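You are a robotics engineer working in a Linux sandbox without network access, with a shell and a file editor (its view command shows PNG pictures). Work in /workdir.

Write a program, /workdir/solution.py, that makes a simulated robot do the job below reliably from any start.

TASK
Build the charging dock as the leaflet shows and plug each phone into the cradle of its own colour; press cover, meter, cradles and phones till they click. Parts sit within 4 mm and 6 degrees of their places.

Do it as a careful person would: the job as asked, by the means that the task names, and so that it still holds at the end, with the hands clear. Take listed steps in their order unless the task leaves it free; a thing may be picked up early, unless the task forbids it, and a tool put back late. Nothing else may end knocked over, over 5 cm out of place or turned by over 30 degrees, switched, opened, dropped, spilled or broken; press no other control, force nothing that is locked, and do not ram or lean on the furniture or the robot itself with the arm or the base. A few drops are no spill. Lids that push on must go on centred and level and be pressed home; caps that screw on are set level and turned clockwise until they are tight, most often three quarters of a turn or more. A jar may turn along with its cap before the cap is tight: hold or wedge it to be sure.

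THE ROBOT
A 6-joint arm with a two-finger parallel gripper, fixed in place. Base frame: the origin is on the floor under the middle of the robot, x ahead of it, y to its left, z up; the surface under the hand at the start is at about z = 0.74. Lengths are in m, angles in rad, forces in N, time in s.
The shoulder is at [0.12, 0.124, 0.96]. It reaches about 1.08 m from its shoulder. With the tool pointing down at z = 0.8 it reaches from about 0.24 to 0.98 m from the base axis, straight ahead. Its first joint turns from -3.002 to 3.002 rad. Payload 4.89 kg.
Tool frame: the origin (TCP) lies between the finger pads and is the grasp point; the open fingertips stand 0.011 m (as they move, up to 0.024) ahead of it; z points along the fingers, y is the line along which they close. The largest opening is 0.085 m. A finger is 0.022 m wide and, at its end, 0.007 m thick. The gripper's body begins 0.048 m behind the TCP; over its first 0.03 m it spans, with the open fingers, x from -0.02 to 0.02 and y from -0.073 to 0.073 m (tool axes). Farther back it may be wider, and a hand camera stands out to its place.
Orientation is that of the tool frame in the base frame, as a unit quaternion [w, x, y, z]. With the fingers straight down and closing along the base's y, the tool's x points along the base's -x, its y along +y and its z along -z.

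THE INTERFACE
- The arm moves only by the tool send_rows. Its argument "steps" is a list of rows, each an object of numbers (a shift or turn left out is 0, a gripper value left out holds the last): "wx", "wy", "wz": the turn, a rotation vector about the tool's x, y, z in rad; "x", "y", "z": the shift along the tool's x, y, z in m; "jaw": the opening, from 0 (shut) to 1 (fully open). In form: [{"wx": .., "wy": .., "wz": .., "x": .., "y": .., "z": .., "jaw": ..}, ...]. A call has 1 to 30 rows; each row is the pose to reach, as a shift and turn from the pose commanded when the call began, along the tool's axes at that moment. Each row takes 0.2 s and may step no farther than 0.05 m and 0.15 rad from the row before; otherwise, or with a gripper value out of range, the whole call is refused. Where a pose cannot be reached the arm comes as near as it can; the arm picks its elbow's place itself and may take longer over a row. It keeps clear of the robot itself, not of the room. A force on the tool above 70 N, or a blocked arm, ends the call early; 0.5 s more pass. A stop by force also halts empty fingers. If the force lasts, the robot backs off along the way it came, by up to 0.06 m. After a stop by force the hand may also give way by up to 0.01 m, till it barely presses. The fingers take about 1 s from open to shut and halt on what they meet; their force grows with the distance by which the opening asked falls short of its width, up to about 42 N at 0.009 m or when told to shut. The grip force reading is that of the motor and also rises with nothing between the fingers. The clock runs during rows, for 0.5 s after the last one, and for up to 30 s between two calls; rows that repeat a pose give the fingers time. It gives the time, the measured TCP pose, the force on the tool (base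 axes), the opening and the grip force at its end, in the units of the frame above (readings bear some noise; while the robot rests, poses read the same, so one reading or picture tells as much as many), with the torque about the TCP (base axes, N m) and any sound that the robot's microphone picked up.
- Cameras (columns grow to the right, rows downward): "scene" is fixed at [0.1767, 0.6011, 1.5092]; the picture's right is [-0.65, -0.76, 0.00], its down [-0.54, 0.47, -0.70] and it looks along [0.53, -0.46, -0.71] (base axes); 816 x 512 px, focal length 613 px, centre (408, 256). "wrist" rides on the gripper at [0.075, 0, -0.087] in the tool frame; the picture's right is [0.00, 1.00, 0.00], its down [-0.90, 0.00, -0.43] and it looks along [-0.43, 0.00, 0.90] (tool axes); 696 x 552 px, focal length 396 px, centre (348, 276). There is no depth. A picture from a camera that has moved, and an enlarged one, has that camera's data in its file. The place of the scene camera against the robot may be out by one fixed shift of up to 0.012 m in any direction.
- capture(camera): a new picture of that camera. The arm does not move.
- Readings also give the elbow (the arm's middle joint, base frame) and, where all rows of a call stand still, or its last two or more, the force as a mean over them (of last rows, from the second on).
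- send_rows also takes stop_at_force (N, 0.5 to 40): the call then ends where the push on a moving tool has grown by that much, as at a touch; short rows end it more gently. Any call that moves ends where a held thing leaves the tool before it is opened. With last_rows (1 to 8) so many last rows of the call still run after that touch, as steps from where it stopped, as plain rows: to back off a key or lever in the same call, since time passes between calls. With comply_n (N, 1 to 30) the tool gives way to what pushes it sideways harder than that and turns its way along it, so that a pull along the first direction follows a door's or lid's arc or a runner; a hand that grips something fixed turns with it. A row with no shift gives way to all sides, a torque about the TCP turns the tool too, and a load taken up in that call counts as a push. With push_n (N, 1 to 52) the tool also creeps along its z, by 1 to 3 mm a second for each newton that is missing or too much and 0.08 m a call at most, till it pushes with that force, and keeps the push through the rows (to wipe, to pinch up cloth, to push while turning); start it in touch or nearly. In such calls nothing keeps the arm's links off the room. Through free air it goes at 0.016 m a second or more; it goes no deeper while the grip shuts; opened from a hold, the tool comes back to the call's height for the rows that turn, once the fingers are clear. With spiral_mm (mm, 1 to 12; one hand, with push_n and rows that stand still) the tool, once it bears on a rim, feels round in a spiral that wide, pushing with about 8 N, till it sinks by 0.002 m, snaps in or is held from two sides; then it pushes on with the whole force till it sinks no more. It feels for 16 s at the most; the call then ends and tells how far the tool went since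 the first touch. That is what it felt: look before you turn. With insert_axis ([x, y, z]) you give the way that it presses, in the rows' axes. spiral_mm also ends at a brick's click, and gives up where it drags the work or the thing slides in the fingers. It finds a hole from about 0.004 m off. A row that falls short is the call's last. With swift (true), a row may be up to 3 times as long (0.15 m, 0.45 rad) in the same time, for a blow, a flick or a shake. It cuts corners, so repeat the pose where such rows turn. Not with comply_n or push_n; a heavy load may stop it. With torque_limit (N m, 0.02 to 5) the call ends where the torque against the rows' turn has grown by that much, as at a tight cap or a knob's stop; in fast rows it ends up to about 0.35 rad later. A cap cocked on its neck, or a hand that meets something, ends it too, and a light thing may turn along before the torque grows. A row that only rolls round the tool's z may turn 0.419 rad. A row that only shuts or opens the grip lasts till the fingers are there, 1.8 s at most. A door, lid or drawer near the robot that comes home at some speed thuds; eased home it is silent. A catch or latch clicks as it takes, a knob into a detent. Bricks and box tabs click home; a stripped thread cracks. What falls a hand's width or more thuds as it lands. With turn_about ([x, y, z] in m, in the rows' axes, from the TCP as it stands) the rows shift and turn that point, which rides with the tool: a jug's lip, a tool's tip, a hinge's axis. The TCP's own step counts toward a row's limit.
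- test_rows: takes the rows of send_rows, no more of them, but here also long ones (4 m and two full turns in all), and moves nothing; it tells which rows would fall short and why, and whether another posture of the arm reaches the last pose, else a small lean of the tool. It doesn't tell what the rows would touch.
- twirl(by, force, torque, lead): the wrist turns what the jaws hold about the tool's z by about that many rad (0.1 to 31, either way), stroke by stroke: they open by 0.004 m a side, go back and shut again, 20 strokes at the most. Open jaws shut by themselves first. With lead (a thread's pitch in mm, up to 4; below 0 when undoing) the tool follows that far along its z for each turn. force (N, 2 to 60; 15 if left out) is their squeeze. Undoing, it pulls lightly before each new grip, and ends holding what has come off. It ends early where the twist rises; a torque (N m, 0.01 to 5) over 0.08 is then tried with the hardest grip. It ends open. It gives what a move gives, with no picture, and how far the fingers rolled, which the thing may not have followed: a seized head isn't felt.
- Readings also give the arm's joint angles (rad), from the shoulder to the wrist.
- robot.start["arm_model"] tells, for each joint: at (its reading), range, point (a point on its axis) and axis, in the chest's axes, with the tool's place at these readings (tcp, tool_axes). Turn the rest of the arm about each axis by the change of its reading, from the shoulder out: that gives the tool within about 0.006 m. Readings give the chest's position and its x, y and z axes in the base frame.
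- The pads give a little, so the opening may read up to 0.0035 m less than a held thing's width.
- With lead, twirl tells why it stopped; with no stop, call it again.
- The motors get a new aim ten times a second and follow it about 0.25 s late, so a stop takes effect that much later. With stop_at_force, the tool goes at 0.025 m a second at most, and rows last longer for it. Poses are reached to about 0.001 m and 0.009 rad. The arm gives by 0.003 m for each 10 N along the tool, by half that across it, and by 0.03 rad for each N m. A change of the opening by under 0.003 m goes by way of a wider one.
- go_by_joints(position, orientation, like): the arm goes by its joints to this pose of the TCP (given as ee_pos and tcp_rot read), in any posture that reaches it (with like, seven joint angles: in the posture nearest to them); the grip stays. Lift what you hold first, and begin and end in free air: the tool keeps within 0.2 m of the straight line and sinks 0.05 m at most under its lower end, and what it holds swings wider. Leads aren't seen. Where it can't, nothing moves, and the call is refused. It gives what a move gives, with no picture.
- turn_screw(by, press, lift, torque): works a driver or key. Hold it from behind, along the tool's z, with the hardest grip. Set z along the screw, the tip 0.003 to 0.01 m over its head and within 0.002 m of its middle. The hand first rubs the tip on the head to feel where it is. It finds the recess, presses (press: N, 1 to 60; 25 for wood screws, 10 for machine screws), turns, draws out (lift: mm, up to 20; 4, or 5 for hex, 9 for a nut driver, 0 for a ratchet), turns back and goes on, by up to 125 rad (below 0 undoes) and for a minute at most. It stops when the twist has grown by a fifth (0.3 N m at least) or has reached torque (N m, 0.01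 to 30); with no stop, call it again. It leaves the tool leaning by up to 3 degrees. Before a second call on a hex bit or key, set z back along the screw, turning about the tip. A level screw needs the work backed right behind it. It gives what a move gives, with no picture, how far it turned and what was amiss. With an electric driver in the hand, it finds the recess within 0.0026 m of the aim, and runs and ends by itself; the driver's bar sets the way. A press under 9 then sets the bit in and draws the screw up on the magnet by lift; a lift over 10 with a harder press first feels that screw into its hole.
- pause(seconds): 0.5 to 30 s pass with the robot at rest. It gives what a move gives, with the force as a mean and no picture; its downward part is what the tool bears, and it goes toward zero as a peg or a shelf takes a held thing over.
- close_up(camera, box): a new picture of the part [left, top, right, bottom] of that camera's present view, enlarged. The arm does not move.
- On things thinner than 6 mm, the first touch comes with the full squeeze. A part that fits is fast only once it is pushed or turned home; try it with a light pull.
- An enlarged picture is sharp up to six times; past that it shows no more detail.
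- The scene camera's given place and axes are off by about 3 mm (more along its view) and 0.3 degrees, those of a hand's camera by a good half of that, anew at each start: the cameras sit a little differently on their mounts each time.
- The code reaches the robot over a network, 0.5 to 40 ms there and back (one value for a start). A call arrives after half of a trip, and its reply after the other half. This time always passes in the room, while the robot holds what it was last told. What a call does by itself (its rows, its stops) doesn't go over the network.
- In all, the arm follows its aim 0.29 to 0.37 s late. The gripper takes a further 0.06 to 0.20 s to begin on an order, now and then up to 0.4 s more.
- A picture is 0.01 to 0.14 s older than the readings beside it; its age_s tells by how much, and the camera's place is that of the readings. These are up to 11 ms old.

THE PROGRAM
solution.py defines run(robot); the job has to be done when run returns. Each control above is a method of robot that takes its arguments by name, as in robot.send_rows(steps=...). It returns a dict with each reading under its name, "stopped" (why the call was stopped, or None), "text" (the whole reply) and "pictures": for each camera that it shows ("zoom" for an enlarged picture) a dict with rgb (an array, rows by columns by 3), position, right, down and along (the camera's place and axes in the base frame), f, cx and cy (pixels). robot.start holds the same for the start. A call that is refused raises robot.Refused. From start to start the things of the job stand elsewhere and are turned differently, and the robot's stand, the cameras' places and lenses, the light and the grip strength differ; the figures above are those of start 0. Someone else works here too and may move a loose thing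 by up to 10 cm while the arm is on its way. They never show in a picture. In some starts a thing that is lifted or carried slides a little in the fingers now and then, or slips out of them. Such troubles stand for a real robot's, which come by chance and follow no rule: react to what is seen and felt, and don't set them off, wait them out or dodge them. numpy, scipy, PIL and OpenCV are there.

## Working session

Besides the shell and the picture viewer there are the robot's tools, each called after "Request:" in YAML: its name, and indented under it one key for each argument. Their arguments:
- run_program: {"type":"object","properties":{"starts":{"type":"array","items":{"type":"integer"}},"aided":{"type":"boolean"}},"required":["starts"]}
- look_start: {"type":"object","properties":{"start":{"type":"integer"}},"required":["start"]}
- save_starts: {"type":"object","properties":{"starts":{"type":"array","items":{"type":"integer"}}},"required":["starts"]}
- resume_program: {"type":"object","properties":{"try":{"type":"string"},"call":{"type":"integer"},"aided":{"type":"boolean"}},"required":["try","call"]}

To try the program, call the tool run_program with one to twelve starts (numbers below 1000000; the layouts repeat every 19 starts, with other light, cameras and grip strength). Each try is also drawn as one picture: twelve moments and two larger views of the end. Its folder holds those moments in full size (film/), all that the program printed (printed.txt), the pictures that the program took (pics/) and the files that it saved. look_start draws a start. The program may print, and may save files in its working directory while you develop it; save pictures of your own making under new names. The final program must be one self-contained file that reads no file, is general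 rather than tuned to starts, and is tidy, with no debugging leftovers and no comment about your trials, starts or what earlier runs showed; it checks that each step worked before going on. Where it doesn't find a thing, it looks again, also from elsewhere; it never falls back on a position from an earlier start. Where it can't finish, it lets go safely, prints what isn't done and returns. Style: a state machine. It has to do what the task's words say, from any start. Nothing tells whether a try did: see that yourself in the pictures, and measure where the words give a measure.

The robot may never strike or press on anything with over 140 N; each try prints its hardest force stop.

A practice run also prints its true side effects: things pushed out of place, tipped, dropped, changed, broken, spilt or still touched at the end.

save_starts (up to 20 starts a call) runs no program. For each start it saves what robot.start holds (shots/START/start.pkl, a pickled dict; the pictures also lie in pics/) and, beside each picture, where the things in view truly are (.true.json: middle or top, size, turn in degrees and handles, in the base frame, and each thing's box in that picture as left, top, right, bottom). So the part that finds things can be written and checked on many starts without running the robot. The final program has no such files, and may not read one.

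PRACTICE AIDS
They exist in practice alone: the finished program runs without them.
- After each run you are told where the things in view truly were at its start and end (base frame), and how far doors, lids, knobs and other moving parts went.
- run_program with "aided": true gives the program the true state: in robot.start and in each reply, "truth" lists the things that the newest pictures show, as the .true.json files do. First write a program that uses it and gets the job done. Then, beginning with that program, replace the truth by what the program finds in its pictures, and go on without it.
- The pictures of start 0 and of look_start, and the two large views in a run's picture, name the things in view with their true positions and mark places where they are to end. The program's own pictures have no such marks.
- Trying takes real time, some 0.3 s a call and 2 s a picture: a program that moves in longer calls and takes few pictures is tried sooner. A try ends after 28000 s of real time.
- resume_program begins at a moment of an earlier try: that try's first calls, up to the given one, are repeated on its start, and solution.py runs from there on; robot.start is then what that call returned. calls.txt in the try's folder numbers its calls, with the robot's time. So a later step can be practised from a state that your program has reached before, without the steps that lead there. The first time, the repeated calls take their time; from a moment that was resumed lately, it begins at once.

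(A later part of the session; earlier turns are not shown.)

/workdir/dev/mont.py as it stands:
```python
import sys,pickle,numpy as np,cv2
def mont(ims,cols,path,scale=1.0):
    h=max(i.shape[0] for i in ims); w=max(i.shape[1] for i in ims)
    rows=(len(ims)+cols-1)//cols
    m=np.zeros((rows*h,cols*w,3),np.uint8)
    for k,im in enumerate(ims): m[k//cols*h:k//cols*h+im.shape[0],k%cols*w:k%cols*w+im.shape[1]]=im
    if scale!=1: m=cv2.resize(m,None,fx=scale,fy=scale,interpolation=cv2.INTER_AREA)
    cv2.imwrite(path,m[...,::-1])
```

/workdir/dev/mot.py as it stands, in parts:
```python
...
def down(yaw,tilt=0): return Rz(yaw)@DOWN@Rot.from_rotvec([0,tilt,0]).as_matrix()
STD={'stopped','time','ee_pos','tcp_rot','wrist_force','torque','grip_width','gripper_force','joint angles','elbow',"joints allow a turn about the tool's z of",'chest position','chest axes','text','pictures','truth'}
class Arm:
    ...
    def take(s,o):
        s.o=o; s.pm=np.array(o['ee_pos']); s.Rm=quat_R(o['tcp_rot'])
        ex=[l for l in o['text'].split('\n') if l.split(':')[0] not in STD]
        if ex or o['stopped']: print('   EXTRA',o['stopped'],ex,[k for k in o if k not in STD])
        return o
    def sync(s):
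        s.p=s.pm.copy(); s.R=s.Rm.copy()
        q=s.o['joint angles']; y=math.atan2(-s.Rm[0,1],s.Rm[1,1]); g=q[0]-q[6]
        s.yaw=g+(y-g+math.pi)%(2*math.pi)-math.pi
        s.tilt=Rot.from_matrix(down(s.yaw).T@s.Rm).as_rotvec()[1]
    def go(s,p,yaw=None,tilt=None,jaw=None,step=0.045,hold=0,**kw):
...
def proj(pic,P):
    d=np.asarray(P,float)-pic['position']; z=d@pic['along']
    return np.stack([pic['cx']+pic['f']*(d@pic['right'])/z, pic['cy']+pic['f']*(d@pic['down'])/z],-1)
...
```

View /workdir/pics/a.png

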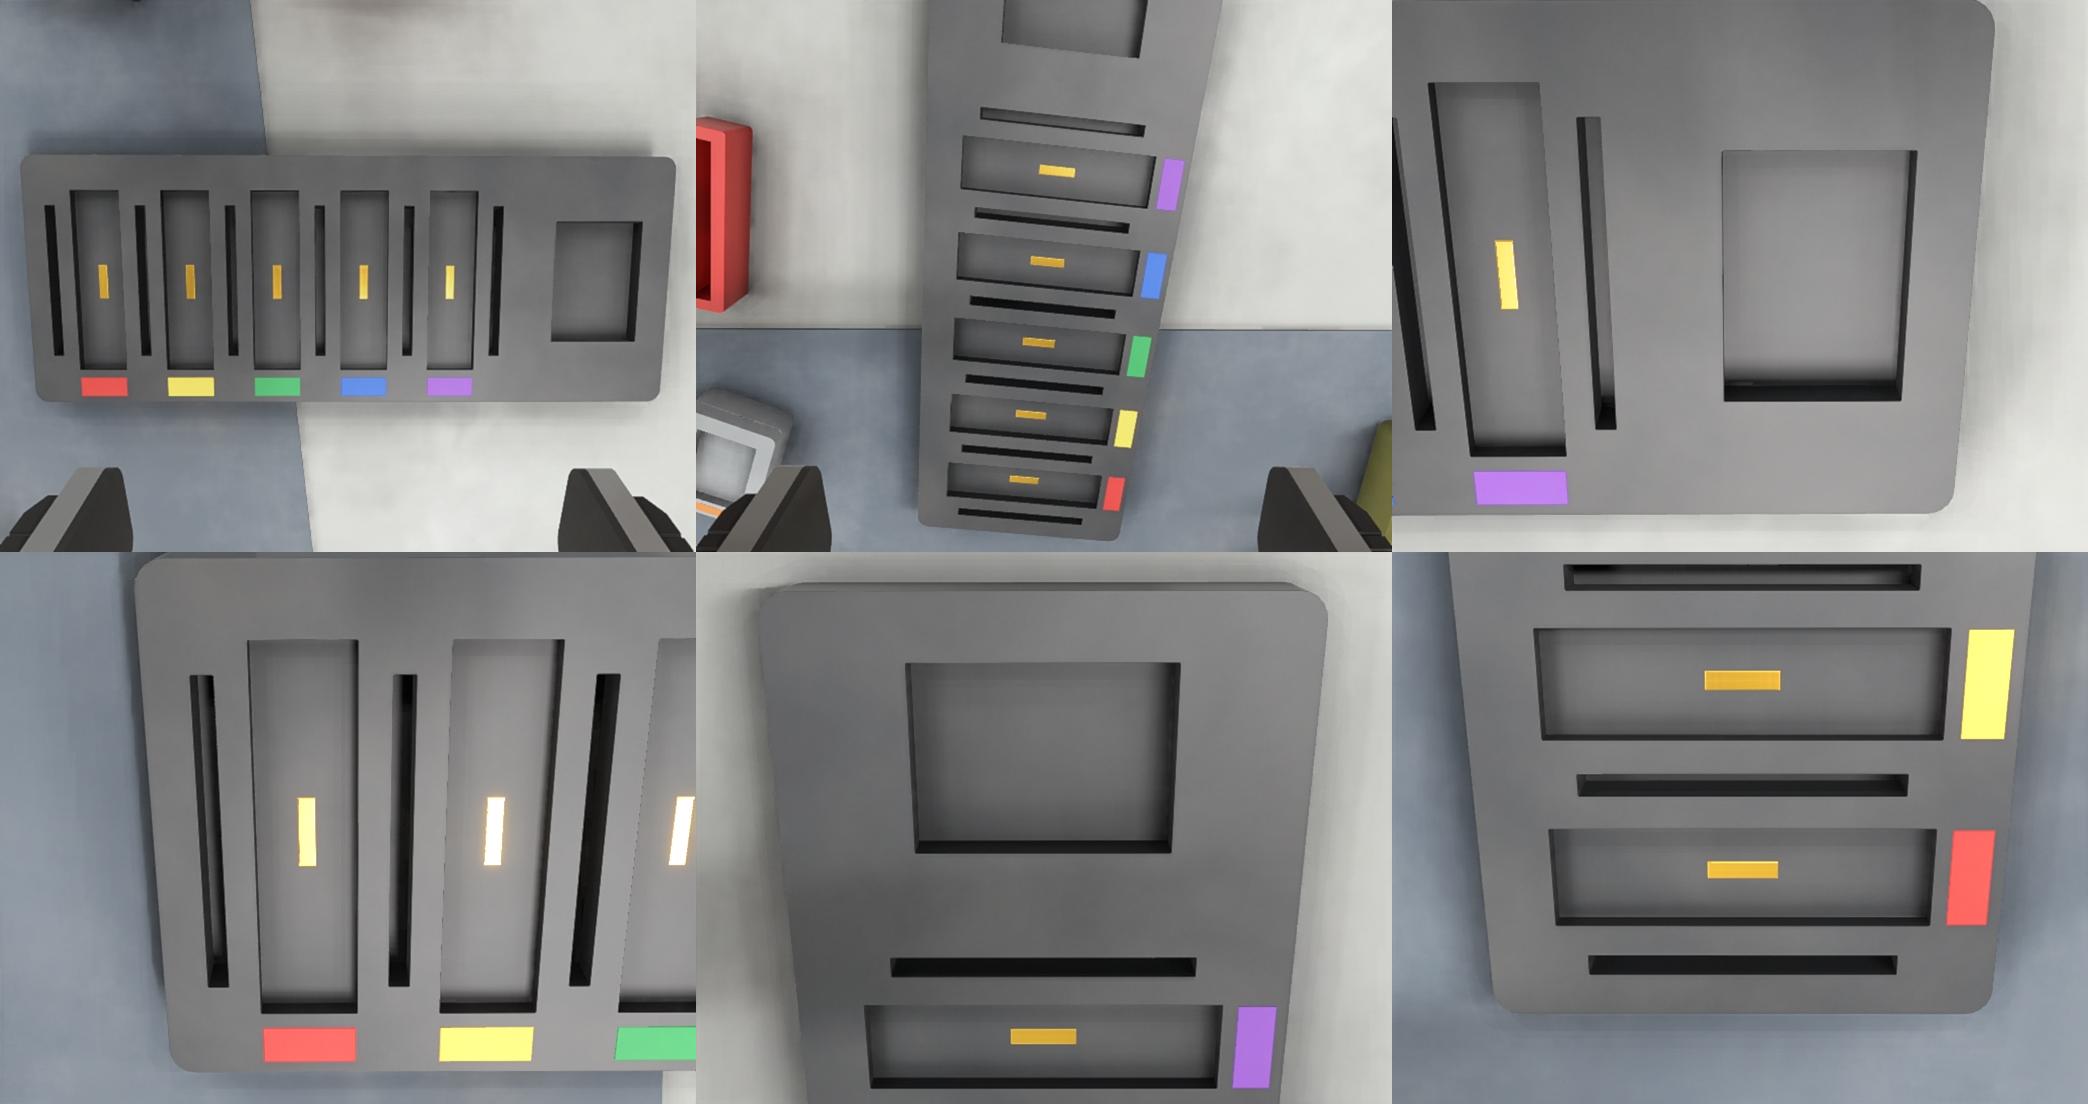

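```bash
cd /workdir/dev; python -c "
from mont import *
v=pickle.load(open('views0.pkl','rb'))
mont([v[i][1]['rgb'] for i in range(15,27)],4,'../pics/a.png',0.7)
mont([v[i][1]['rgb'] for i in (27,28,30,31,32,33)],3,'../pics/b.png',0.9)
"; grep -v EXTRA ../runs/005_start0/printed.txt | head -35
```

```text
0 dock 84 17 [ 1.8  0.9 -0.4] [-1.  2. -3.]
1 dock 84 0 [ 0.1 -0.2  0.3] [-1. -1. -1.]
2 dock 0 0 [-0.4  0.3 -0.1] [ 2. -2.  0.]
3 dock -96 0 [-0.5  0.5  0.1] [-0. -3. -3.]
4 dock -96 17 [-0.9 -0.3  0.3] [ 2. -1. -3.]
5 dock 150 0 [-0.3 -0.5 -0.2] [ 0.  0. -2.]
6 dockA 84 0 [0.1 0.1 0.1] [4. 1. 0.]
7 dockB 84 0 [2.2 0.6 0.8] [4. 1. 0.]
8 dockC 84 0 [ 0.1 -0.7  0.3] [4. 1. 0.]
9 dockA -6 0 [ 0.6 -0.1 -0.8] [ 2. -4. -1.]
10 dockB -6 0 [-0.3  0.4  0.3] [ 2. -4. -3.]
11 dockC -6 0 [-1.2  1.1  0.6] [ 2. -0. -3.]
12 dockA -96 0 [-1.5  0.2  0.5] [ 2.  4. -6.]
13 dockB -96 0 [ 1.2 -0.7 -0.5] [ 2.  4. -6.]
14 dockC -96 0 [-0.7 -0.6 -0.2] [ 2.  4. -6.]
15 cradle 0 17 [ 0.1 -0.7 -0.6] [-1.  0. -4.]
16 cradle 45 -10 [-0.8 -0.3  1. ] [ 4. -3. -4.]
17 cradle -60 -10 [-0.7 -0.8 -0.2] [1. 0. 2.]
18 cover 0 17 [-0.7  0.1 -0.3] [-4.  2. -1.]
19 cover 45 -10 [-0.3  0.8  0.5] [-3. -2.  0.]
20 cover -60 -10 [-0.   0.3  0.3] [ 1.  0. -1.]
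21 module 0 17 [-0.5  0.1 -0.5] [-0.  0.  2.]
22 module 45 -10 [-0.2  0.3  0.6] [-2.  2.  0.]
23 module -60 -10 [-0.6 -0.2  0.4] [ 0. -1.  2.]
24 meter 0 17 [ 0.2 -0.1  0.2] [-2. -2. -2.]
25 meter 45 -10 [ 0.4 -0.6  0.2] [ 3. -2. -4.]
26 meter -60 -10 [ 0.1 -0.6 -0.2] [-5.  2. -4.]
27 div -21 0 [0.2 1.1 0.9] [-6.  1. -2.]
28 div -111 0 [-0.2  0.6  0.6] [-3.  1.  1.]
29 div 69 0 [ 0.3  0.5 -0. ] [-3. -2. -1.]
30 div -111 17 [0.2 0.5 0. ] [0. 4. 2.]
31 phones 0 -15 [-0.8 -0.3  0.6] [0. 1. 2.]
32 phones 89 -10 [-0.6  0.1  1.2] [-0.  0.  1.]
33 phones 89 17 [ -3.3 -63.9  -1.3] [   7. -278.    1.]
34 phones -91 0 [ -3.4 -38.2  -6.6] [   16.    -4. -2888.]
```

View /workdir/pics/a.png

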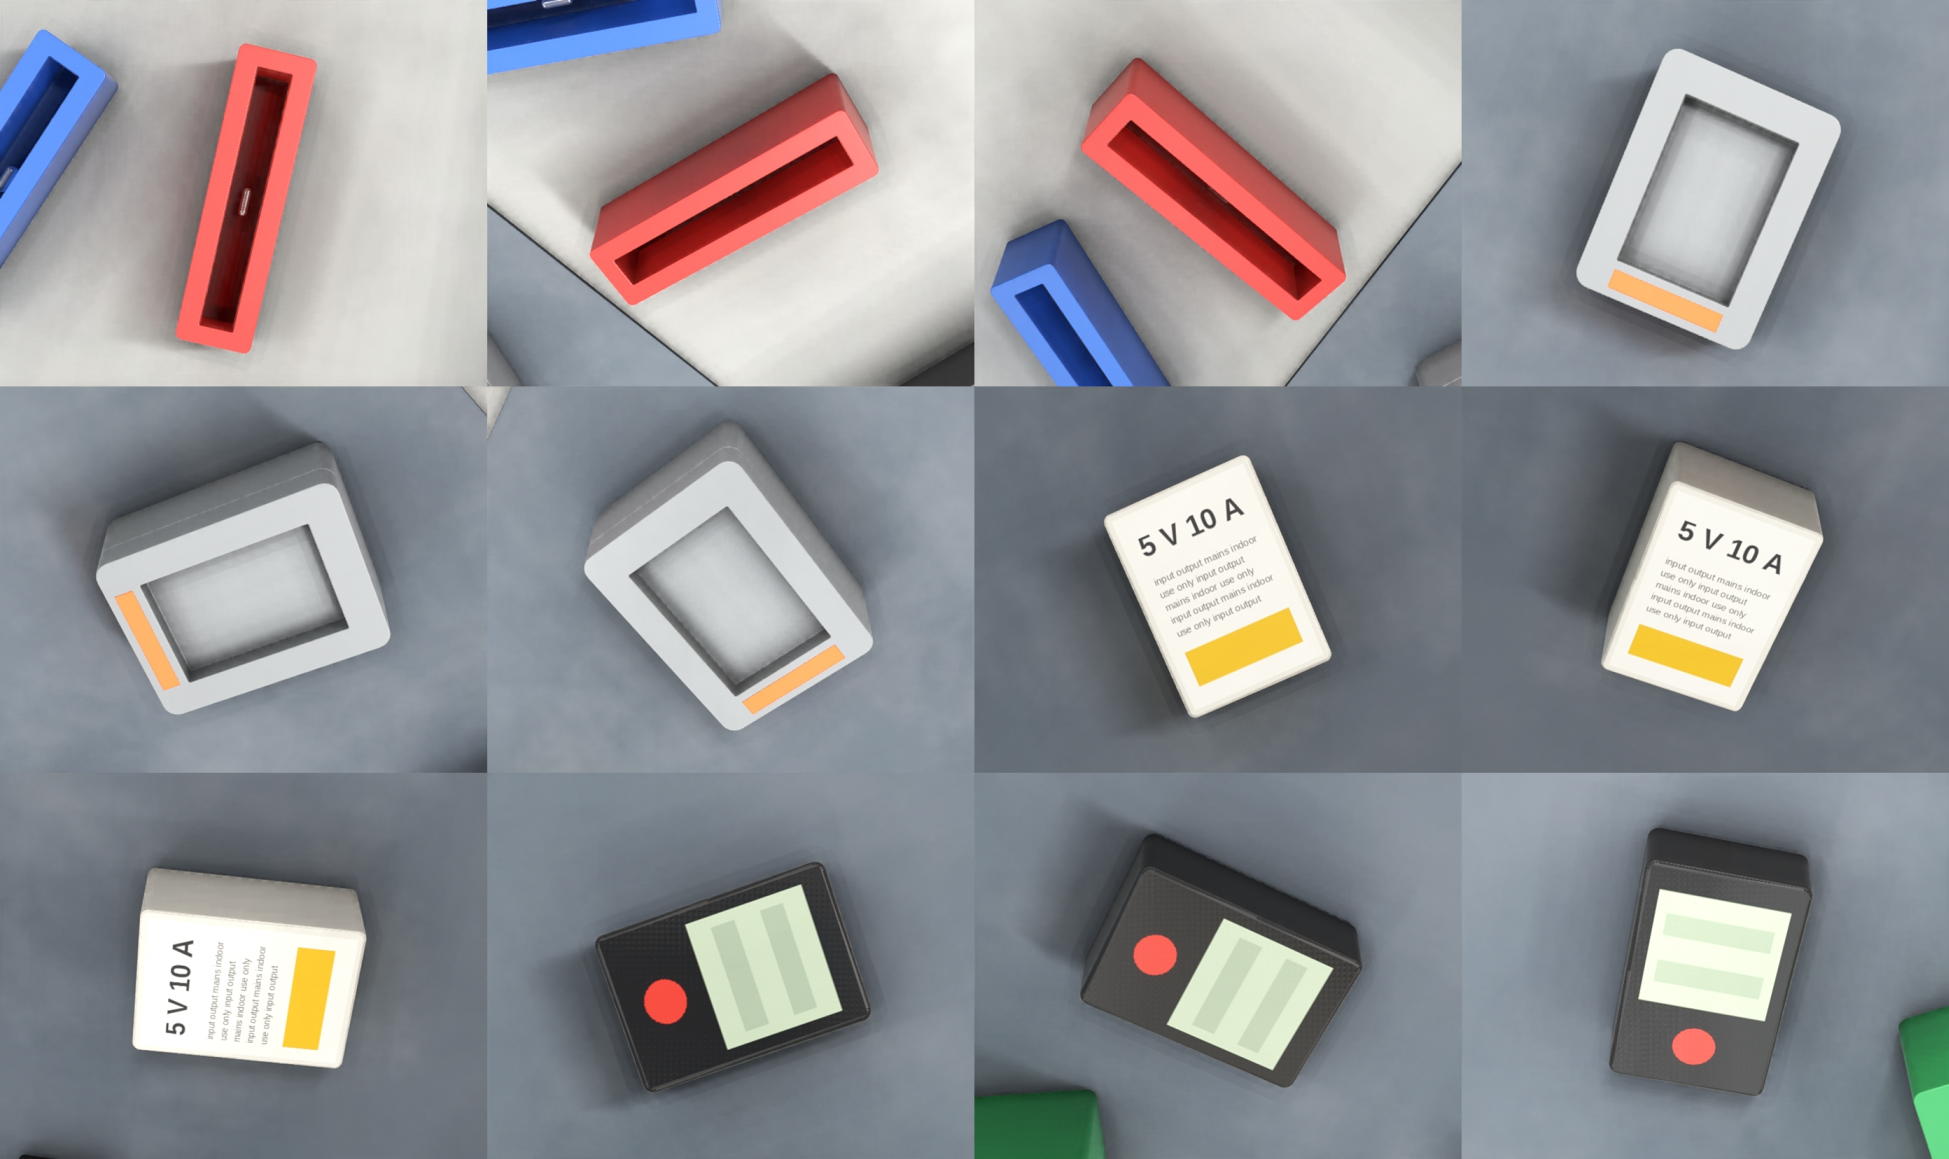

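View /workdir/pics/b.png

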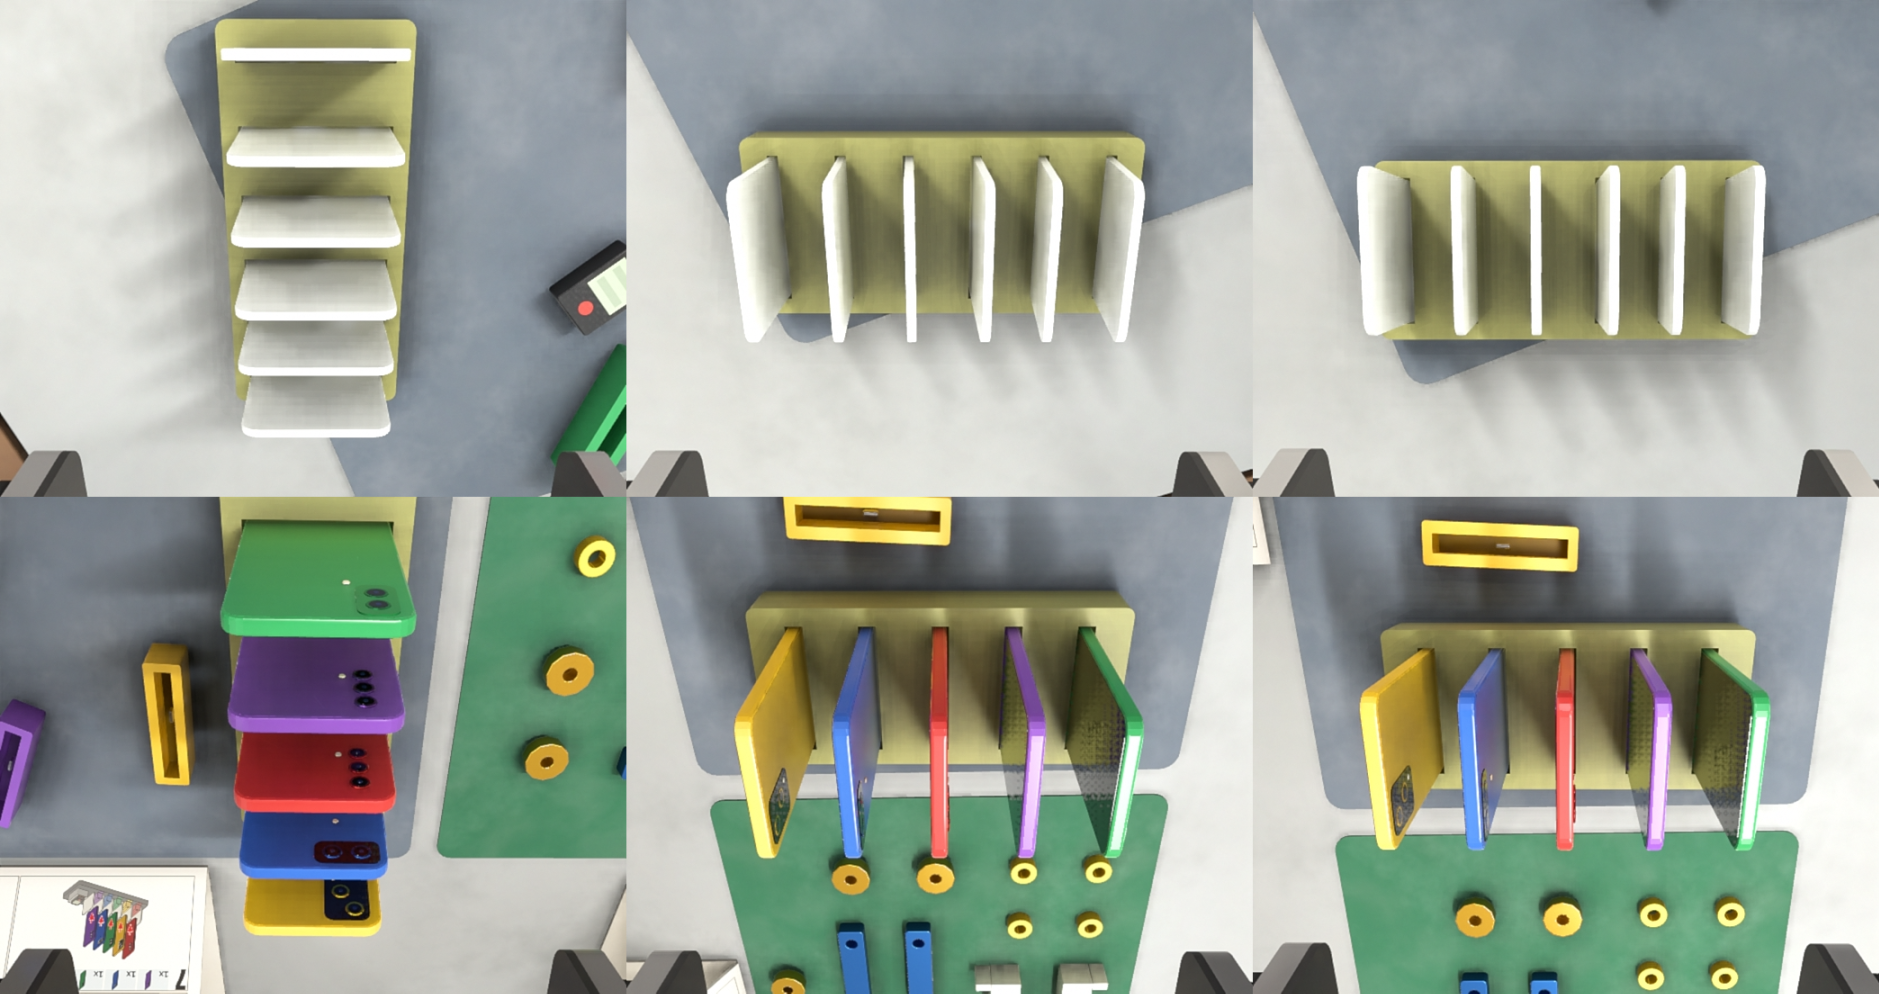

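```bash
cd /workdir/dev; cat > fitlib.py <<'EOF'
import numpy as np, cv2, math
from scipy.spatial.transform import Rotation as Rot
def pose(p=(0,0,0),w=(0,0,0)):
    T=np.eye(4); T[:3,:3]=cv2.Rodrigues(np.array(w,float))[0]; T[:3,3]=p; return T
def inv(T):
    I=np.eye(4); I[:3,:3]=T[:3,:3].T; I[:3,3]=-T[:3,:3].T@T[:3,3]; return I
def app(T,P): return np.asarray(P,float)@T[:3,:3].T+T[:3,3]
def camT(pic):
    R=np.stack([pic['right'],pic['down'],pic['along']],1); u,_,vt=np.linalg.svd(R)
    T=np.eye(4); T[:3,:3]=u@vt; T[:3,3]=pic['position']; return T
def prj(pic,Pc,f=1): return Pc[...,:2]/Pc[...,2:]*pic['f']*f+[pic['cx']-.5,pic['cy']-.5]
def ortho(pic,T,C,xr,yr,res):
    xs=np.arange(xr[0],xr[1],res)+res/2; ys=np.arange(yr[1],yr[0],-res)-res/2
    X,Y=np.meshgrid(xs,ys); P=np.stack([X,Y,0*X],-1)
    uv=prj(pic,app(inv(C)@T,P)).astype(np.float32)
    return cv2.remap(pic['rgb'],uv[...,0],uv[...,1],cv2.INTER_LINEAR)
EOF
python -c "
from fitlib import *
import pickle
v=pickle.load(open('views0.pkl','rb'))
T=pose([0.571,0.254,0.763],[0,0,math.radians(174)])
pic=v[0][1]
im=ortho(pic,T,camT(pic),(-.16,.16),(-.065,.065),0.0002)
for x in range(0,1600,50): cv2.line(im,(x,0),(x,8 if (x-800)%250 else 20),(255,0,0))
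for y in range(25,650,50): cv2.line(im,(0,y),(8 if (y-325)%250 else 20,y),(255,0,0))
cv2.imwrite('../pics/a.png',im[...,::-1])
for n,pic,p,R in v[:12]:
    Tt=np.eye(4);Tt[:3,:3]=R;Tt[:3,3]=p
    M=inv(Tt)@camT(pic); print(np.round(M[:3,3]*1000,2),np.round(Rot.from_matrix(M[:3,:3]).as_rotvec(),4),pic['f'],pic['cx'],pic['cy'])
"
```

```text
[ 75.53   0.77 -87.35] [-0.3472 -0.3517  1.5413] 627.7 345.6 372.7
[ 75.46   0.84 -87.  ] [-0.3479 -0.3512  1.5393] 630.6 348.8 371.6
[ 75.73  -0.37 -87.25] [-0.3511 -0.349   1.5406] 629.9 348.8 370.7
[ 74.56  -0.8  -87.51] [-0.3482 -0.3455  1.54  ] 629.2 348.0 372.1
[ 74.72  -1.06 -87.01] [-0.3504 -0.3468  1.54  ] 629.2 346.4 372.1
[ 74.61   0.35 -87.  ] [-0.348  -0.3485  1.5411] 629.2 349.6 370.5
[ 75.24   0.78 -87.11] [-0.3479 -0.3497  1.5409] 1138.4 345.1 448.5
[ 75.51   0.55 -87.41] [-0.3482 -0.3494  1.5409] 1138.4 336.5 451.4
[ 75.33   0.67 -87.41] [-0.348  -0.3495  1.5407] 1138.4 345.1 445.6
[ 75.73  -0.36 -87.01] [-0.3516 -0.3491  1.541 ] 1129.4 348.0 451.4
[ 75.93  -0.23 -87.11] [-0.3508 -0.3492  1.5423] 1132.5 350.9 449.0
[ 75.71   0.12 -87.31] [-0.3513 -0.3503  1.5424] 1143.5 352.3 444.9
```

View /workdir/pics/a.png

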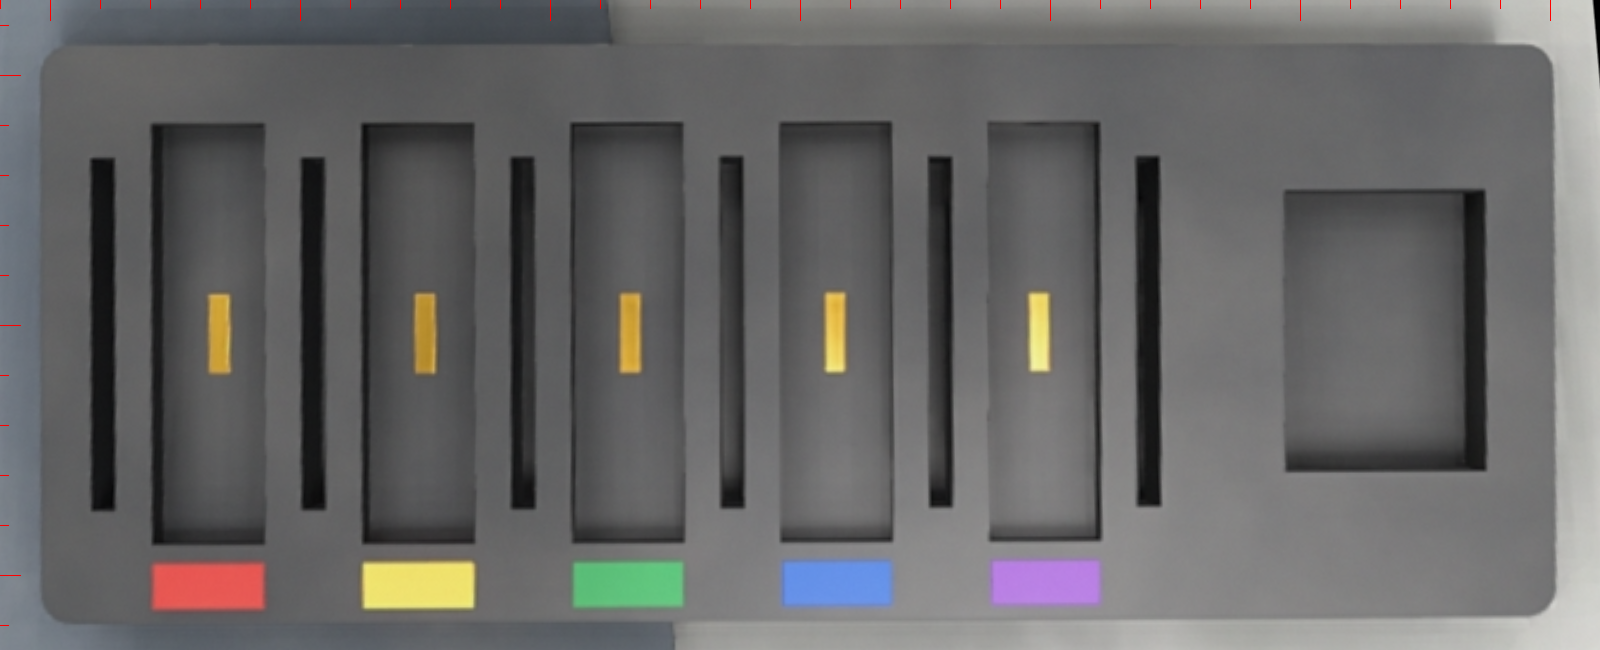

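```bash
cd /workdir/dev; python -c "
from fitlib import *
import pickle
np.set_printoptions(suppress=True,linewidth=150)
v=pickle.load(open('views0.pkl','rb'))
A=[];b=[];A2=[];b2=[]
a=math.atan2(0.075,0.087+0.07)
print(math.sin(a),math.cos(a))
M0=np.array([[0,1,0],[-math.cos(a),0,-math.sin(a)],[-math.sin(a),0,math.cos(a)]]).T
for n,pic,p,R in v:
    C=camT(pic)
    A.append(np.hstack([R,np.eye(3)])); b.append(C[:3,3]-p)
    A2.append(np.hstack([R,np.eye(3)])); b2.append(Rot.from_matrix(C[:3,:3]@(R@M0).T).as_rotvec())
for A,b in((A,b),(A2,b2)):
    A=np.vstack(A);b=np.hstack(b);x=np.linalg.lstsq(A,b,rcond=None)[0];print(x*1000,(A@x-b).std()*1000)
    print(np.round((A@x-b).reshape(-1,3)[:12].T*1000,2))
"
```

```text
0.4310487203012019 0.9023286544971828
[ 75.08514397   0.00158115 -87.24169298  -0.77847151  -0.19269477  -0.07565669] 0.17859137584533613
[[ 0.03  0.1  -0.14  0.07  0.31 -0.19  0.01 -0.19 -0.09 -0.1   0.09 -0.16]
 [ 0.12  0.09  0.18  0.25 -0.02 -0.13 -0.12  0.18 -0.02  0.1  -0.05 -0.37]
 [-0.31  0.17 -0.08 -0.35  0.25  0.17  0.05 -0.25 -0.25  0.16  0.06 -0.14]]
[-0.02686168  0.71621885  0.41396844  0.39133861 -1.96039852  1.87949534] 0.752183483184344
[[-0.05 -0.33 -0.46 -1.96  0.41  0.18  0.66  0.58  0.68 -0.62 -0.47 -0.01]
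 [ 0.75  0.84 -0.42 -0.68  0.61 -0.95 -0.48 -0.86 -0.68  0.08 -0.51  0.51]
 [ 0.21 -1.04 -0.51 -1.63 -0.88  0.06  0.16  0.07 -0.1  -0.08  1.25  1.59]]
```

```bash
cd /workdir/dev; cat > geo.py <<'EOF'
from fitlib import *
import pickle
from scipy.optimize import least_squares
from scipy.ndimage import gaussian_filter1d
np.set_printoptions(suppress=True,linewidth=150,precision=3)
def rect(cx,cy,w,h,z,r=0.0008,step=0.003):
    P=[];D=[]
    for (ax,half,off,sg) in((0,w/2,h/2,1),(0,w/2,-h/2,-1),(1,h/2,w/2,-1),(1,h/2,-w/2,1)):
        n=max(2,int(round(round(2*half,3)/step)))
        for t in np.linspace(-half+r,half-r,n):
            P.append([cx+t,cy+off,z] if ax==0 else [cx+off,cy+t,z]); D.append([sg,0,0] if ax==0 else [0,sg,0])
    return np.array(P),np.array(D,float)
def measure(pic,Tco,P,D,rad):
    uv=prj(pic,app(Tco,P)); t=prj(pic,app(Tco,P+D*1e-4))-uv; t/=np.linalg.norm(t,axis=1)[:,None]
    n=np.stack([-t[:,1],t[:,0]],1)
    s=np.arange(-rad-2,rad+2.01,0.5)
    im=pic['rgb'].astype(np.float32); prof=0
    for k in(-2,-1,0,1,2):
        g=(uv[:,None]+s[None,:,None]*n[:,None]+k*t[:,None]).astype(np.float32)
        prof=prof+cv2.remap(im,g[...,0],g[...,1],cv2.INTER_LINEAR)/5
    g=np.linalg.norm(gaussian_filter1d(prof,1.4,axis=1,order=1),axis=2)*2
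    g[:,:3]=0;g[:,-3:]=0
    k=g.argmax(1); i=np.arange(len(k)); k=np.clip(k,1,len(s)-2)
    a,b,c=g[i,k-1],g[i,k],g[i,k+1]
    off=s[k]+0.25*(a-c)/np.minimum(a-2*b+c,-1e-6)
    H,W=im.shape[:2]
    ok=(b>5)&(a>0)&(c>0)&(uv[:,0]>8)&(uv[:,0]<W-8)&(uv[:,1]>8)&(uv[:,1]<H-8)
    return uv+off[:,None]*n,n,ok
al=math.atan2(0.075,0.157)
M0=np.eye(4); M0[:3,:3]=np.array([[0,1,0],[-math.cos(al),0,-math.sin(al)],[-math.sin(al),0,math.cos(al)]]).T; M0[:3,3]=[0.07508,0,-0.08724]
def basecorr(C):
    C=C.copy(); C[:3,3]-=np.array([-0.78,-0.19,-0.076])/1000; C[:3,:3]=Rot.from_rotvec(-np.array([0.39,-1.96,1.88])/1000).as_matrix()@C[:3,:3]; return C
def bundle(views,T0,model,g0,free_mount=True,mount=np.zeros(7),rads=(10,5,3,2,2),pre=basecorr,show=None):
    names=list(g0); gv=np.array([g0[k] for k in names],float)
    x=np.concatenate([np.zeros(6),mount,gv])
    Cs=[pre(camT(v[1])) for v in views]
    def un(x):
        m=x[6:13] if free_mount else mount
        return T0@pose(x[:3]/1000,x[3:6]/1000),M0@inv(M0)@(inv(M0)@pose(m[:3]/1000,m[3:6]/1000)@M0),1+m[6]/1000,dict(zip(names,x[13:]/1000))
    for it,rad in enumerate(rads):
        T,dM,f,g=un(x); P,D=model(g); obs=[]
        for v,C in zip(views,Cs):
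            pic=dict(v[1]); pic['f']*=f
            obs.append(measure(pic,inv(C@dM)@T,P,D,rad))
        def res(x):
            T,dM,f,g=un(x); P,_=model(g); r=[]
            for v,C,(q,n,ok) in zip(views,Cs,obs):
                r.append(((prj(v[1],app(inv(C@dM)@T,P[ok]),f)-q[ok])*n[ok]).sum(1))
            r.append((x[13:]-gv)*(3 if it<2 else 0.01)); r.append((x[6:13]-mount)*0.01)
            return np.concatenate(r)
        s=least_squares(res,x,loss='soft_l1',f_scale=0.5,diff_step=None,x_scale=1.0); x=s.x
    T,dM,f,g=un(x)
    print('med',np.median(abs(s.fun)),'n',len(s.fun),'pos',T[:3,3]*1000,'rpy',Rot.from_matrix(T[:3,:3]).as_euler('xyz',degrees=True),'mount',x[6:13])
    print({k:round(float(v*1000),2) for k,v in g.items()})
    if show:
        from mont import mont
        P,D=model(g); ims=[]
        for v,C in zip(views,Cs):
            im=v[1]['rgb'].copy()
            for u in prj(v[1],app(inv(C@dM)@T,P),f): cv2.circle(im,(int(u[0]*16),int(u[1]*16)),16,(255,0,255),-1,cv2.LINE_AA,4)
            ims.append(im)
        mont(ims,3,show,0.8)
    return T,x[6:13],g
def cat(L): return np.vstack([l[0] for l in L]),np.vstack([l[1] for l in L])
def rectn(cx,cy,w,h,z,nx,ny,r=0.0008):
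    P=[];D=[]
    for (ax,half,off,sg,n) in((0,w/2,h/2,1,nx),(0,w/2,-h/2,-1,nx),(1,h/2,w/2,-1,ny),(1,h/2,-w/2,1,ny)):
        t=np.linspace(-half+r,half-r,n); o=np.ones(n)
        P.append(np.stack([cx+t,(cy+off)*o,z*o],1) if ax==0 else np.stack([(cx+off)*o,cy+t,z*o],1)); D.append(np.tile([sg,0,0] if ax==0 else [0,sg,0],(n,1)))
    return np.vstack(P),np.vstack(D).astype(float)
if __name__=='__main__':
    v=pickle.load(open('views0.pkl','rb'))
    def dock(g):
        L=[rectn(g['ox'],g['oy'],g['L'],g['W'],0,30,12,0.008),rectn(g['mx'],g['my'],g['mw'],g['ml'],0,8,10)]
        for i in range(5):
            x=(i-2)*g['pitch']
            L+=[rectn(x,0,g['pw'],g['pl'],0,4,12),rectn(x,g['ty'],g['tw'],g['tl'],g['tz'],5,3),rectn(x,0,g['gw'],g['gl'],g['gz'],2,4)]
        for i in range(6): L.append(rectn((i-2.5)*g['pitch'],0,g['sw'],g['sl'],0,2,12,0.0012))
        return cat(L)
    g0=dict(ox=34,oy=0,L=305,W=116,mx=152,my=0,mw=40.6,ml=56.6,pitch=42,pw=22.6,pl=84.6,ty=-50.5,tw=22,tl=9,tz=0.3,gw=4,gl=16,gz=-6,sw=4.8,sl=70.8)
    T0=pose([0.571,0.254,0.763],[0,0,math.radians(174.15)])@pose([-0.0345,-0.0012,0])
    bundle(v[:15],T0,dock,g0,show=None)
    bundle(v[:15],T0,dock,g0,pre=lambda C:C)
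    bundle(v[:15],T0,dock,g0,free_mount=False)
EOF
time python geo.py
```

```text
med 0.26391148590265606 n 5559 pos [605.732 250.725 762.653] rpy [  0.005   0.403 174.23 ] mount [ 1.487 -0.075 -1.393  0.03   1.287 -2.259 -0.296]
{'ox': 34.97, 'oy': -0.07, 'L': 305.38, 'W': 116.21, 'mx': 153.09, 'my': -0.04, 'mw': 41.08, 'ml': 57.12, 'pitch': 42.06, 'pw': 22.87, 'pl': 84.91, 'ty': -50.57, 'tw': 22.01, 'tl': 8.97, 'tz': 0.48, 'gw': 4.01, 'gl': 16.02, 'gz': -5.92, 'sw': 4.94, 'sl': 71.0}
med 0.3096826154815725 n 5560 pos [605.455 250.642 762.65 ] rpy [ -0.031   0.496 174.224] mount [ 1.544 -0.379 -1.672 -1.023  1.727 -0.494  1.122]
{'ox': 34.98, 'oy': -0.08, 'L': 305.29, 'W': 116.19, 'mx': 153.05, 'my': -0.03, 'mw': 41.11, 'ml': 57.13, 'pitch': 42.05, 'pw': 22.87, 'pl': 84.88, 'ty': -50.55, 'tw': 22.0, 'tl': 8.97, 'tz': 0.47, 'gw': 4.01, 'gl': 16.01, 'gz': -5.92, 'sw': 4.94, 'sl': 70.99}
med 0.32684271973984236 n 4266 pos [604.999 250.76  766.684] rpy [ -0.022   0.542 174.16 ] mount [ 0.  0.  0. -0. -0. -0.  0.]
{'ox': 34.29, 'oy': -0.02, 'L': 303.33, 'W': 113.92, 'mx': 150.34, 'my': 0.01, 'mw': 40.52, 'ml': 55.95, 'pitch': 41.21, 'pw': 22.39, 'pl': 83.09, 'ty': -49.43, 'tw': 21.57, 'tl': 8.77, 'tz': 0.59, 'gw': 3.96, 'gl': 15.66, 'gz': -5.74, 'sw': 4.82, 'sl': 69.51}
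real	0m9.666s
user	0m16.954s
sys	0m0.128s
```

```bash
cd /workdir/dev; cat > geo2.py <<'EOF'
from geo import *
v=pickle.load(open('views0.pkl','rb'))
m=np.array([1.487,-0.075,-1.393,0.03,1.287,-2.259,-0.296])
kw=dict(free_mount=False,mount=m,rads=(14,8,4,3,3))
def P0(x,y,z,a): return pose([x,y,z],[0,0,math.radians(a)])
print('cradle')
bundle(v[15:18],P0(.543,.099,.768,-103),lambda g:cat([rectn(0,0,g['w'],g['l'],0,6,20,.003),rectn(0,0,g['iw'],g['il'],0,4,20)]),dict(w=22,l=84,iw=9.6,il=73),**kw)
print('cover')
bundle(v[18:21],P0(.676,.079,.770,67),lambda g:cat([rectn(0,0,g['w'],g['l'],0,10,14,.006),rectn(0,g['iy'],g['iw'],g['il'],0,8,12),rectn(0,g['sy'],g['sw'],g['sl'],g['sz'],10,3)]),dict(w=48,l=64,iw=31,il=45,iy=0,sy=-27,sw=30,sl=5,sz=0.3),**kw)
print('module')
bundle(v[21:24],P0(.802,.115,.770,114),lambda g:cat([rectn(0,0,g['w'],g['l'],0,10,14,.004),rectn(0,g['sy'],g['sw'],g['sl'],g['sz'],10,4)]),dict(w=40,l=56,sy=-17.5,sw=28,sl=9,sz=0.1),**kw)
print('meter')
bundle(v[24:27],P0(.798,.002,.758,19),lambda g:cat([rectn(0,0,g['w'],g['l'],0,10,14,.004),rectn(0,g['sy'],g['sw'],g['sl'],g['sz'],10,10)]),dict(w=30,l=44,sy=7.5,sw=24,sl=21,sz=0.1),**kw)
print('div rack')
bundle(v[27:31],P0(.711,-.130,.762,-21),lambda g:cat([rectn(0,0,g['w'],g['l'],0,40,14,.008)]),dict(w=200,l=90),**kw)
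print('phone rack')
bundle(v[31:34],P0(.764,.488,.772,179),lambda g:cat([rectn(0,0,g['w'],g['l'],0,40,14,.008)]),dict(w=210,l=96),**kw)
from mont import mont
dM=inv(M0)@pose(m[:3]/1000,m[3:6]/1000)@M0
ims=[ortho(v[30][1],P0(.711,-.130,.762,-21),basecorr(camT(v[30][1]))@dM,(-.125,.125),(-.0625,.0625),.00025),ortho(v[33][1],P0(.764,.488,.772,179),basecorr(camT(v[33][1]))@dM,(-.125,.125),(-.0625,.0625),.00025),
ortho(v[29][1],P0(.711,-.130,.762,-21),basecorr(camT(v[29][1]))@dM,(-.125,.125),(-.0625,.0625),.00025),ortho(v[32][1],P0(.764,.488,.772,179),basecorr(camT(v[32][1]))@dM,(-.125,.125),(-.0625,.0625),.00025)]
mont(ims,2,'../pics/a.png')
EOF
time python geo2.py
```

```text
cradle
med 0.23441389419176553 n 311 pos [543.495  98.559 767.6  ] rpy [  -0.082    0.013 -102.767] mount [ 1.487 -0.075 -1.393  0.03   1.287 -2.259 -0.296]
{'w': 21.85, 'l': 83.83, 'iw': 9.9, 'il': 73.54}
cover
med 0.3311057149426856 n 346 pos [676.204  78.955 769.491] rpy [ 0.107 -0.03  66.823] mount [ 1.487 -0.075 -1.393  0.03   1.287 -2.259 -0.296]
{'w': 47.91, 'l': 63.99, 'iw': 31.0, 'il': 44.97, 'iy': 0.01, 'sy': -27.05, 'sw': 29.68, 'sl': 9.47, 'sz': 1.27}
module
med 0.23967304766991956 n 238 pos [802.298 114.887 768.876] rpy [  0.144  -0.028 113.631] mount [ 1.487 -0.075 -1.393  0.03   1.287 -2.259 -0.296]
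{'w': 40.0, 'l': 56.05, 'sy': -16.11, 'sw': 28.93, 'sl': 9.44, 'sz': 0.77}
meter
med 0.4331970196221506 n 244 pos [797.704   1.738 756.828] rpy [-1.129  0.248 18.812] mount [ 1.487 -0.075 -1.393  0.03   1.287 -2.259 -0.296]
{'w': 29.69, 'l': 43.12, 'sy': 7.87, 'sw': 23.76, 'sl': 17.55, 'sz': 0.79}
div rack
med 0.1708993443443932 n 376 pos [ 708.101 -128.334  763.573] rpy [  0.131  -0.058 -20.844] mount [ 1.487 -0.075 -1.393  0.03   1.287 -2.259 -0.296]
{'w': 202.85, 'l': 88.43}
phone rack
med 0.5079026908445927 n 212 pos [764.699 488.546 776.001] rpy [   2.992   -3.751 -179.793] mount [ 1.487 -0.075 -1.393  0.03   1.287 -2.259 -0.296]
{'w': 210.31, 'l': 95.86}
real	0m2.863s
user	0m2.824s
sys	0m0.200s
```

View /workdir/pics/a.png

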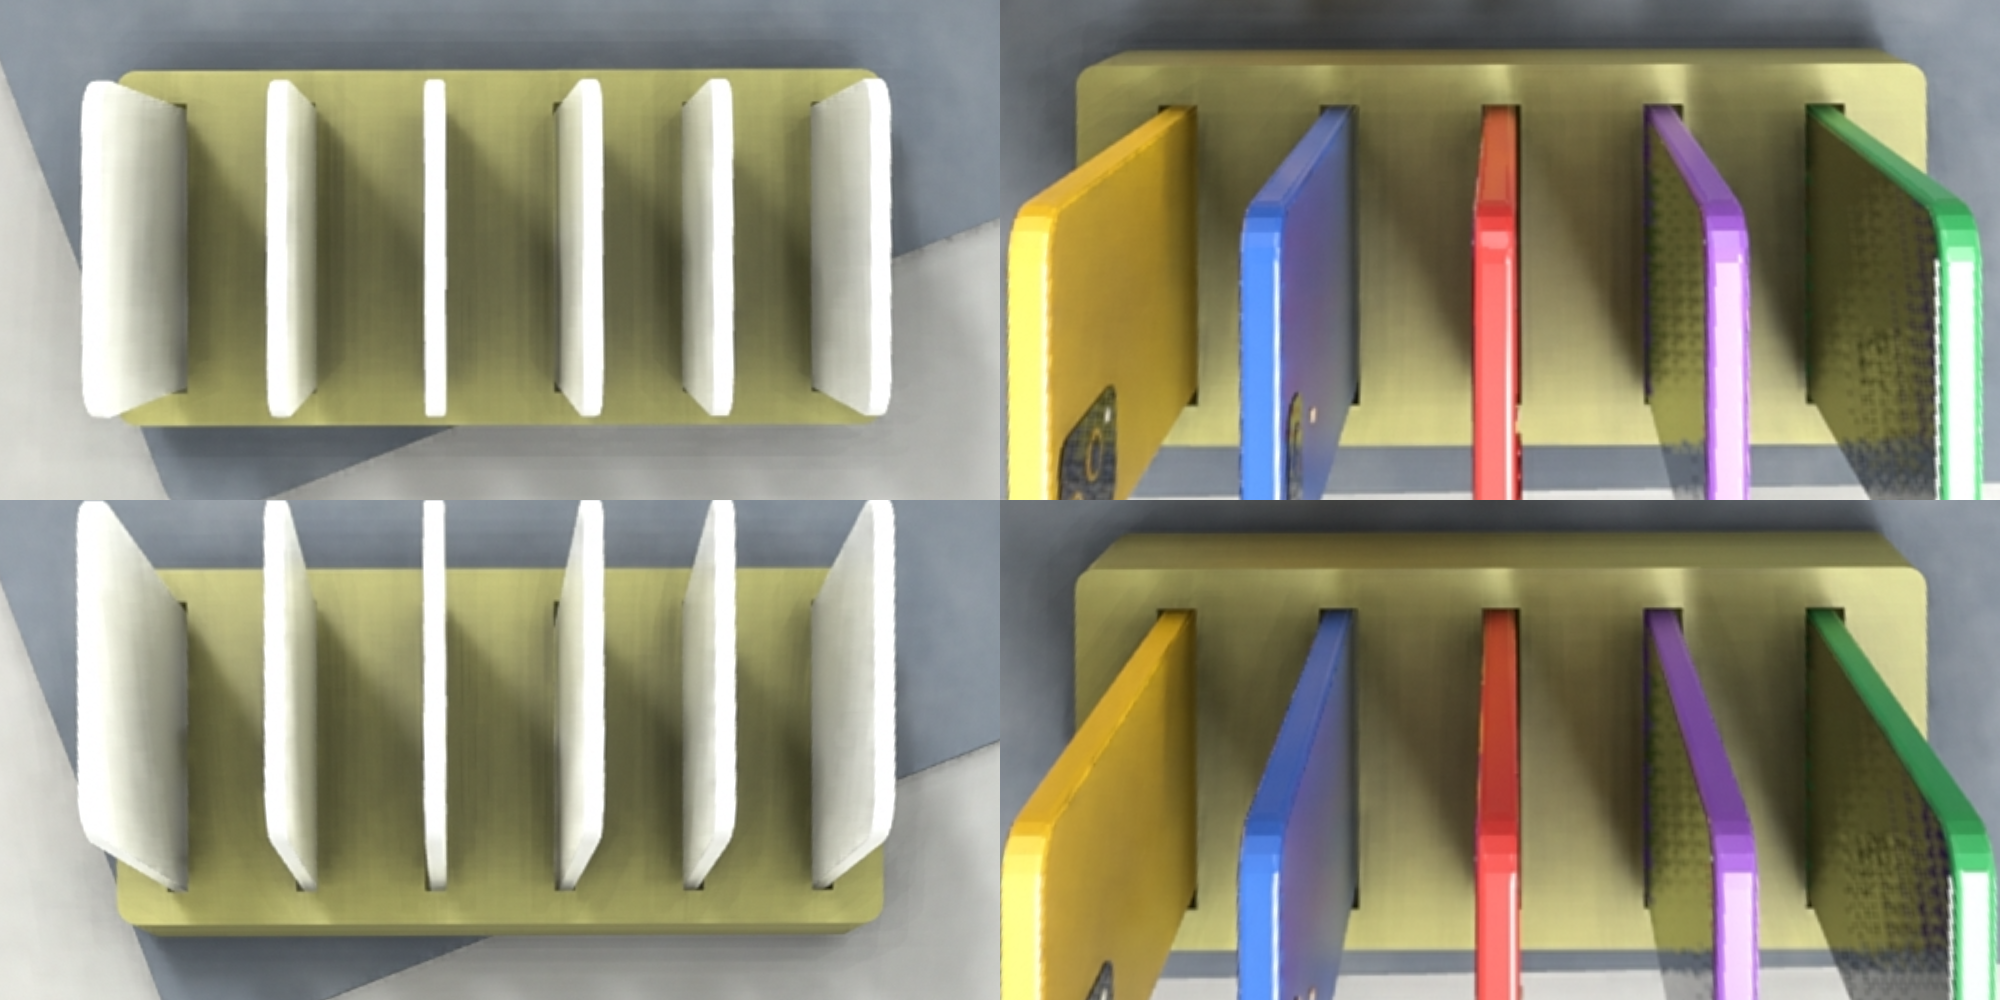

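```bash
cd /workdir; sed -i "s/'text','pictures','truth'}/'text','pictures','truth','mean force'}/" dev/mot.py; cat dev/mot.py > solution.py; cat >> solution.py <<'EOF'
def run(robot):
    import pickle,time
    a=Arm(robot); out=[]
    sc=robot.start['pictures']['scene']
    p=np.array([0.62,0.0,1.0])
    d=p-sc['position']; az=math.atan2(d[1],d[0])
    for yaw,tilt,w in [(az,0.45,85),(az,0.45,35),(az,0.45,12),(az+math.pi/2,0,35),(az+math.pi/2,0,85),(az+math.pi*0.95,-0.45,35)]:
        a.go(p,yaw,tilt,jaw=w/85,hold=6)
        u,v=proj(sc,a.pm-a.Rm[:,2]*0.1)
        h=100
        l=int(np.clip(u-h*1.0,0,816-2*h)); t=int(np.clip(v-h,0,512-2*h))
        pic=robot.close_up(camera='scene',box=[l,t,l+2*h,t+2*h])['pictures']['zoom']
        out.append((w,pic,a.pm,a.Rm,robot.capture(camera='wrist')['pictures']['wrist'],a.o['grip_width']))
    pickle.dump(out,open('views.pkl','wb'))
    def err(p,R): return np.round((a.pm-p)*1000,1),np.round(Rot.from_matrix(a.Rm@R.T).as_rotvec()*1000)
    for tgt,yaw in [([0.55,0.25,0.85],0.3),([0.68,0.2,0.85],-1.2),([0.45,0.1,0.85],1.2)]:
        tgt=np.array(tgt); a.go(tgt+[0,0,0.05],yaw,0); a.go(tgt,yaw,0); R=down(yaw)
        print('arrive',*err(tgt,R))
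        a.take(robot.pause(seconds=0.5)); print(' wait',*err(tgt,R))
        for k in range(4):
            e=a.R.T@(tgt-a.pm); w=Rot.from_matrix(a.Rm.T@R).as_rotvec()
            row={k:float(v) for k,v in zip(['x','y','z','wx','wy','wz'],[*e,*w])}
            a.take(robot.send_rows(steps=[row,row])); print(' corr',*err(tgt,R))
        for k in range(6):
            a.take(robot.send_rows(steps=[dict(z=0.002),dict(z=0.002)])); print(' down',*err(tgt,R),a.o['wrist_force'],a.o.get('mean force'))
        a.sync(); a.go(tgt+[0,0,0.05],yaw,0)
EOF
```

```text
(no output)
```

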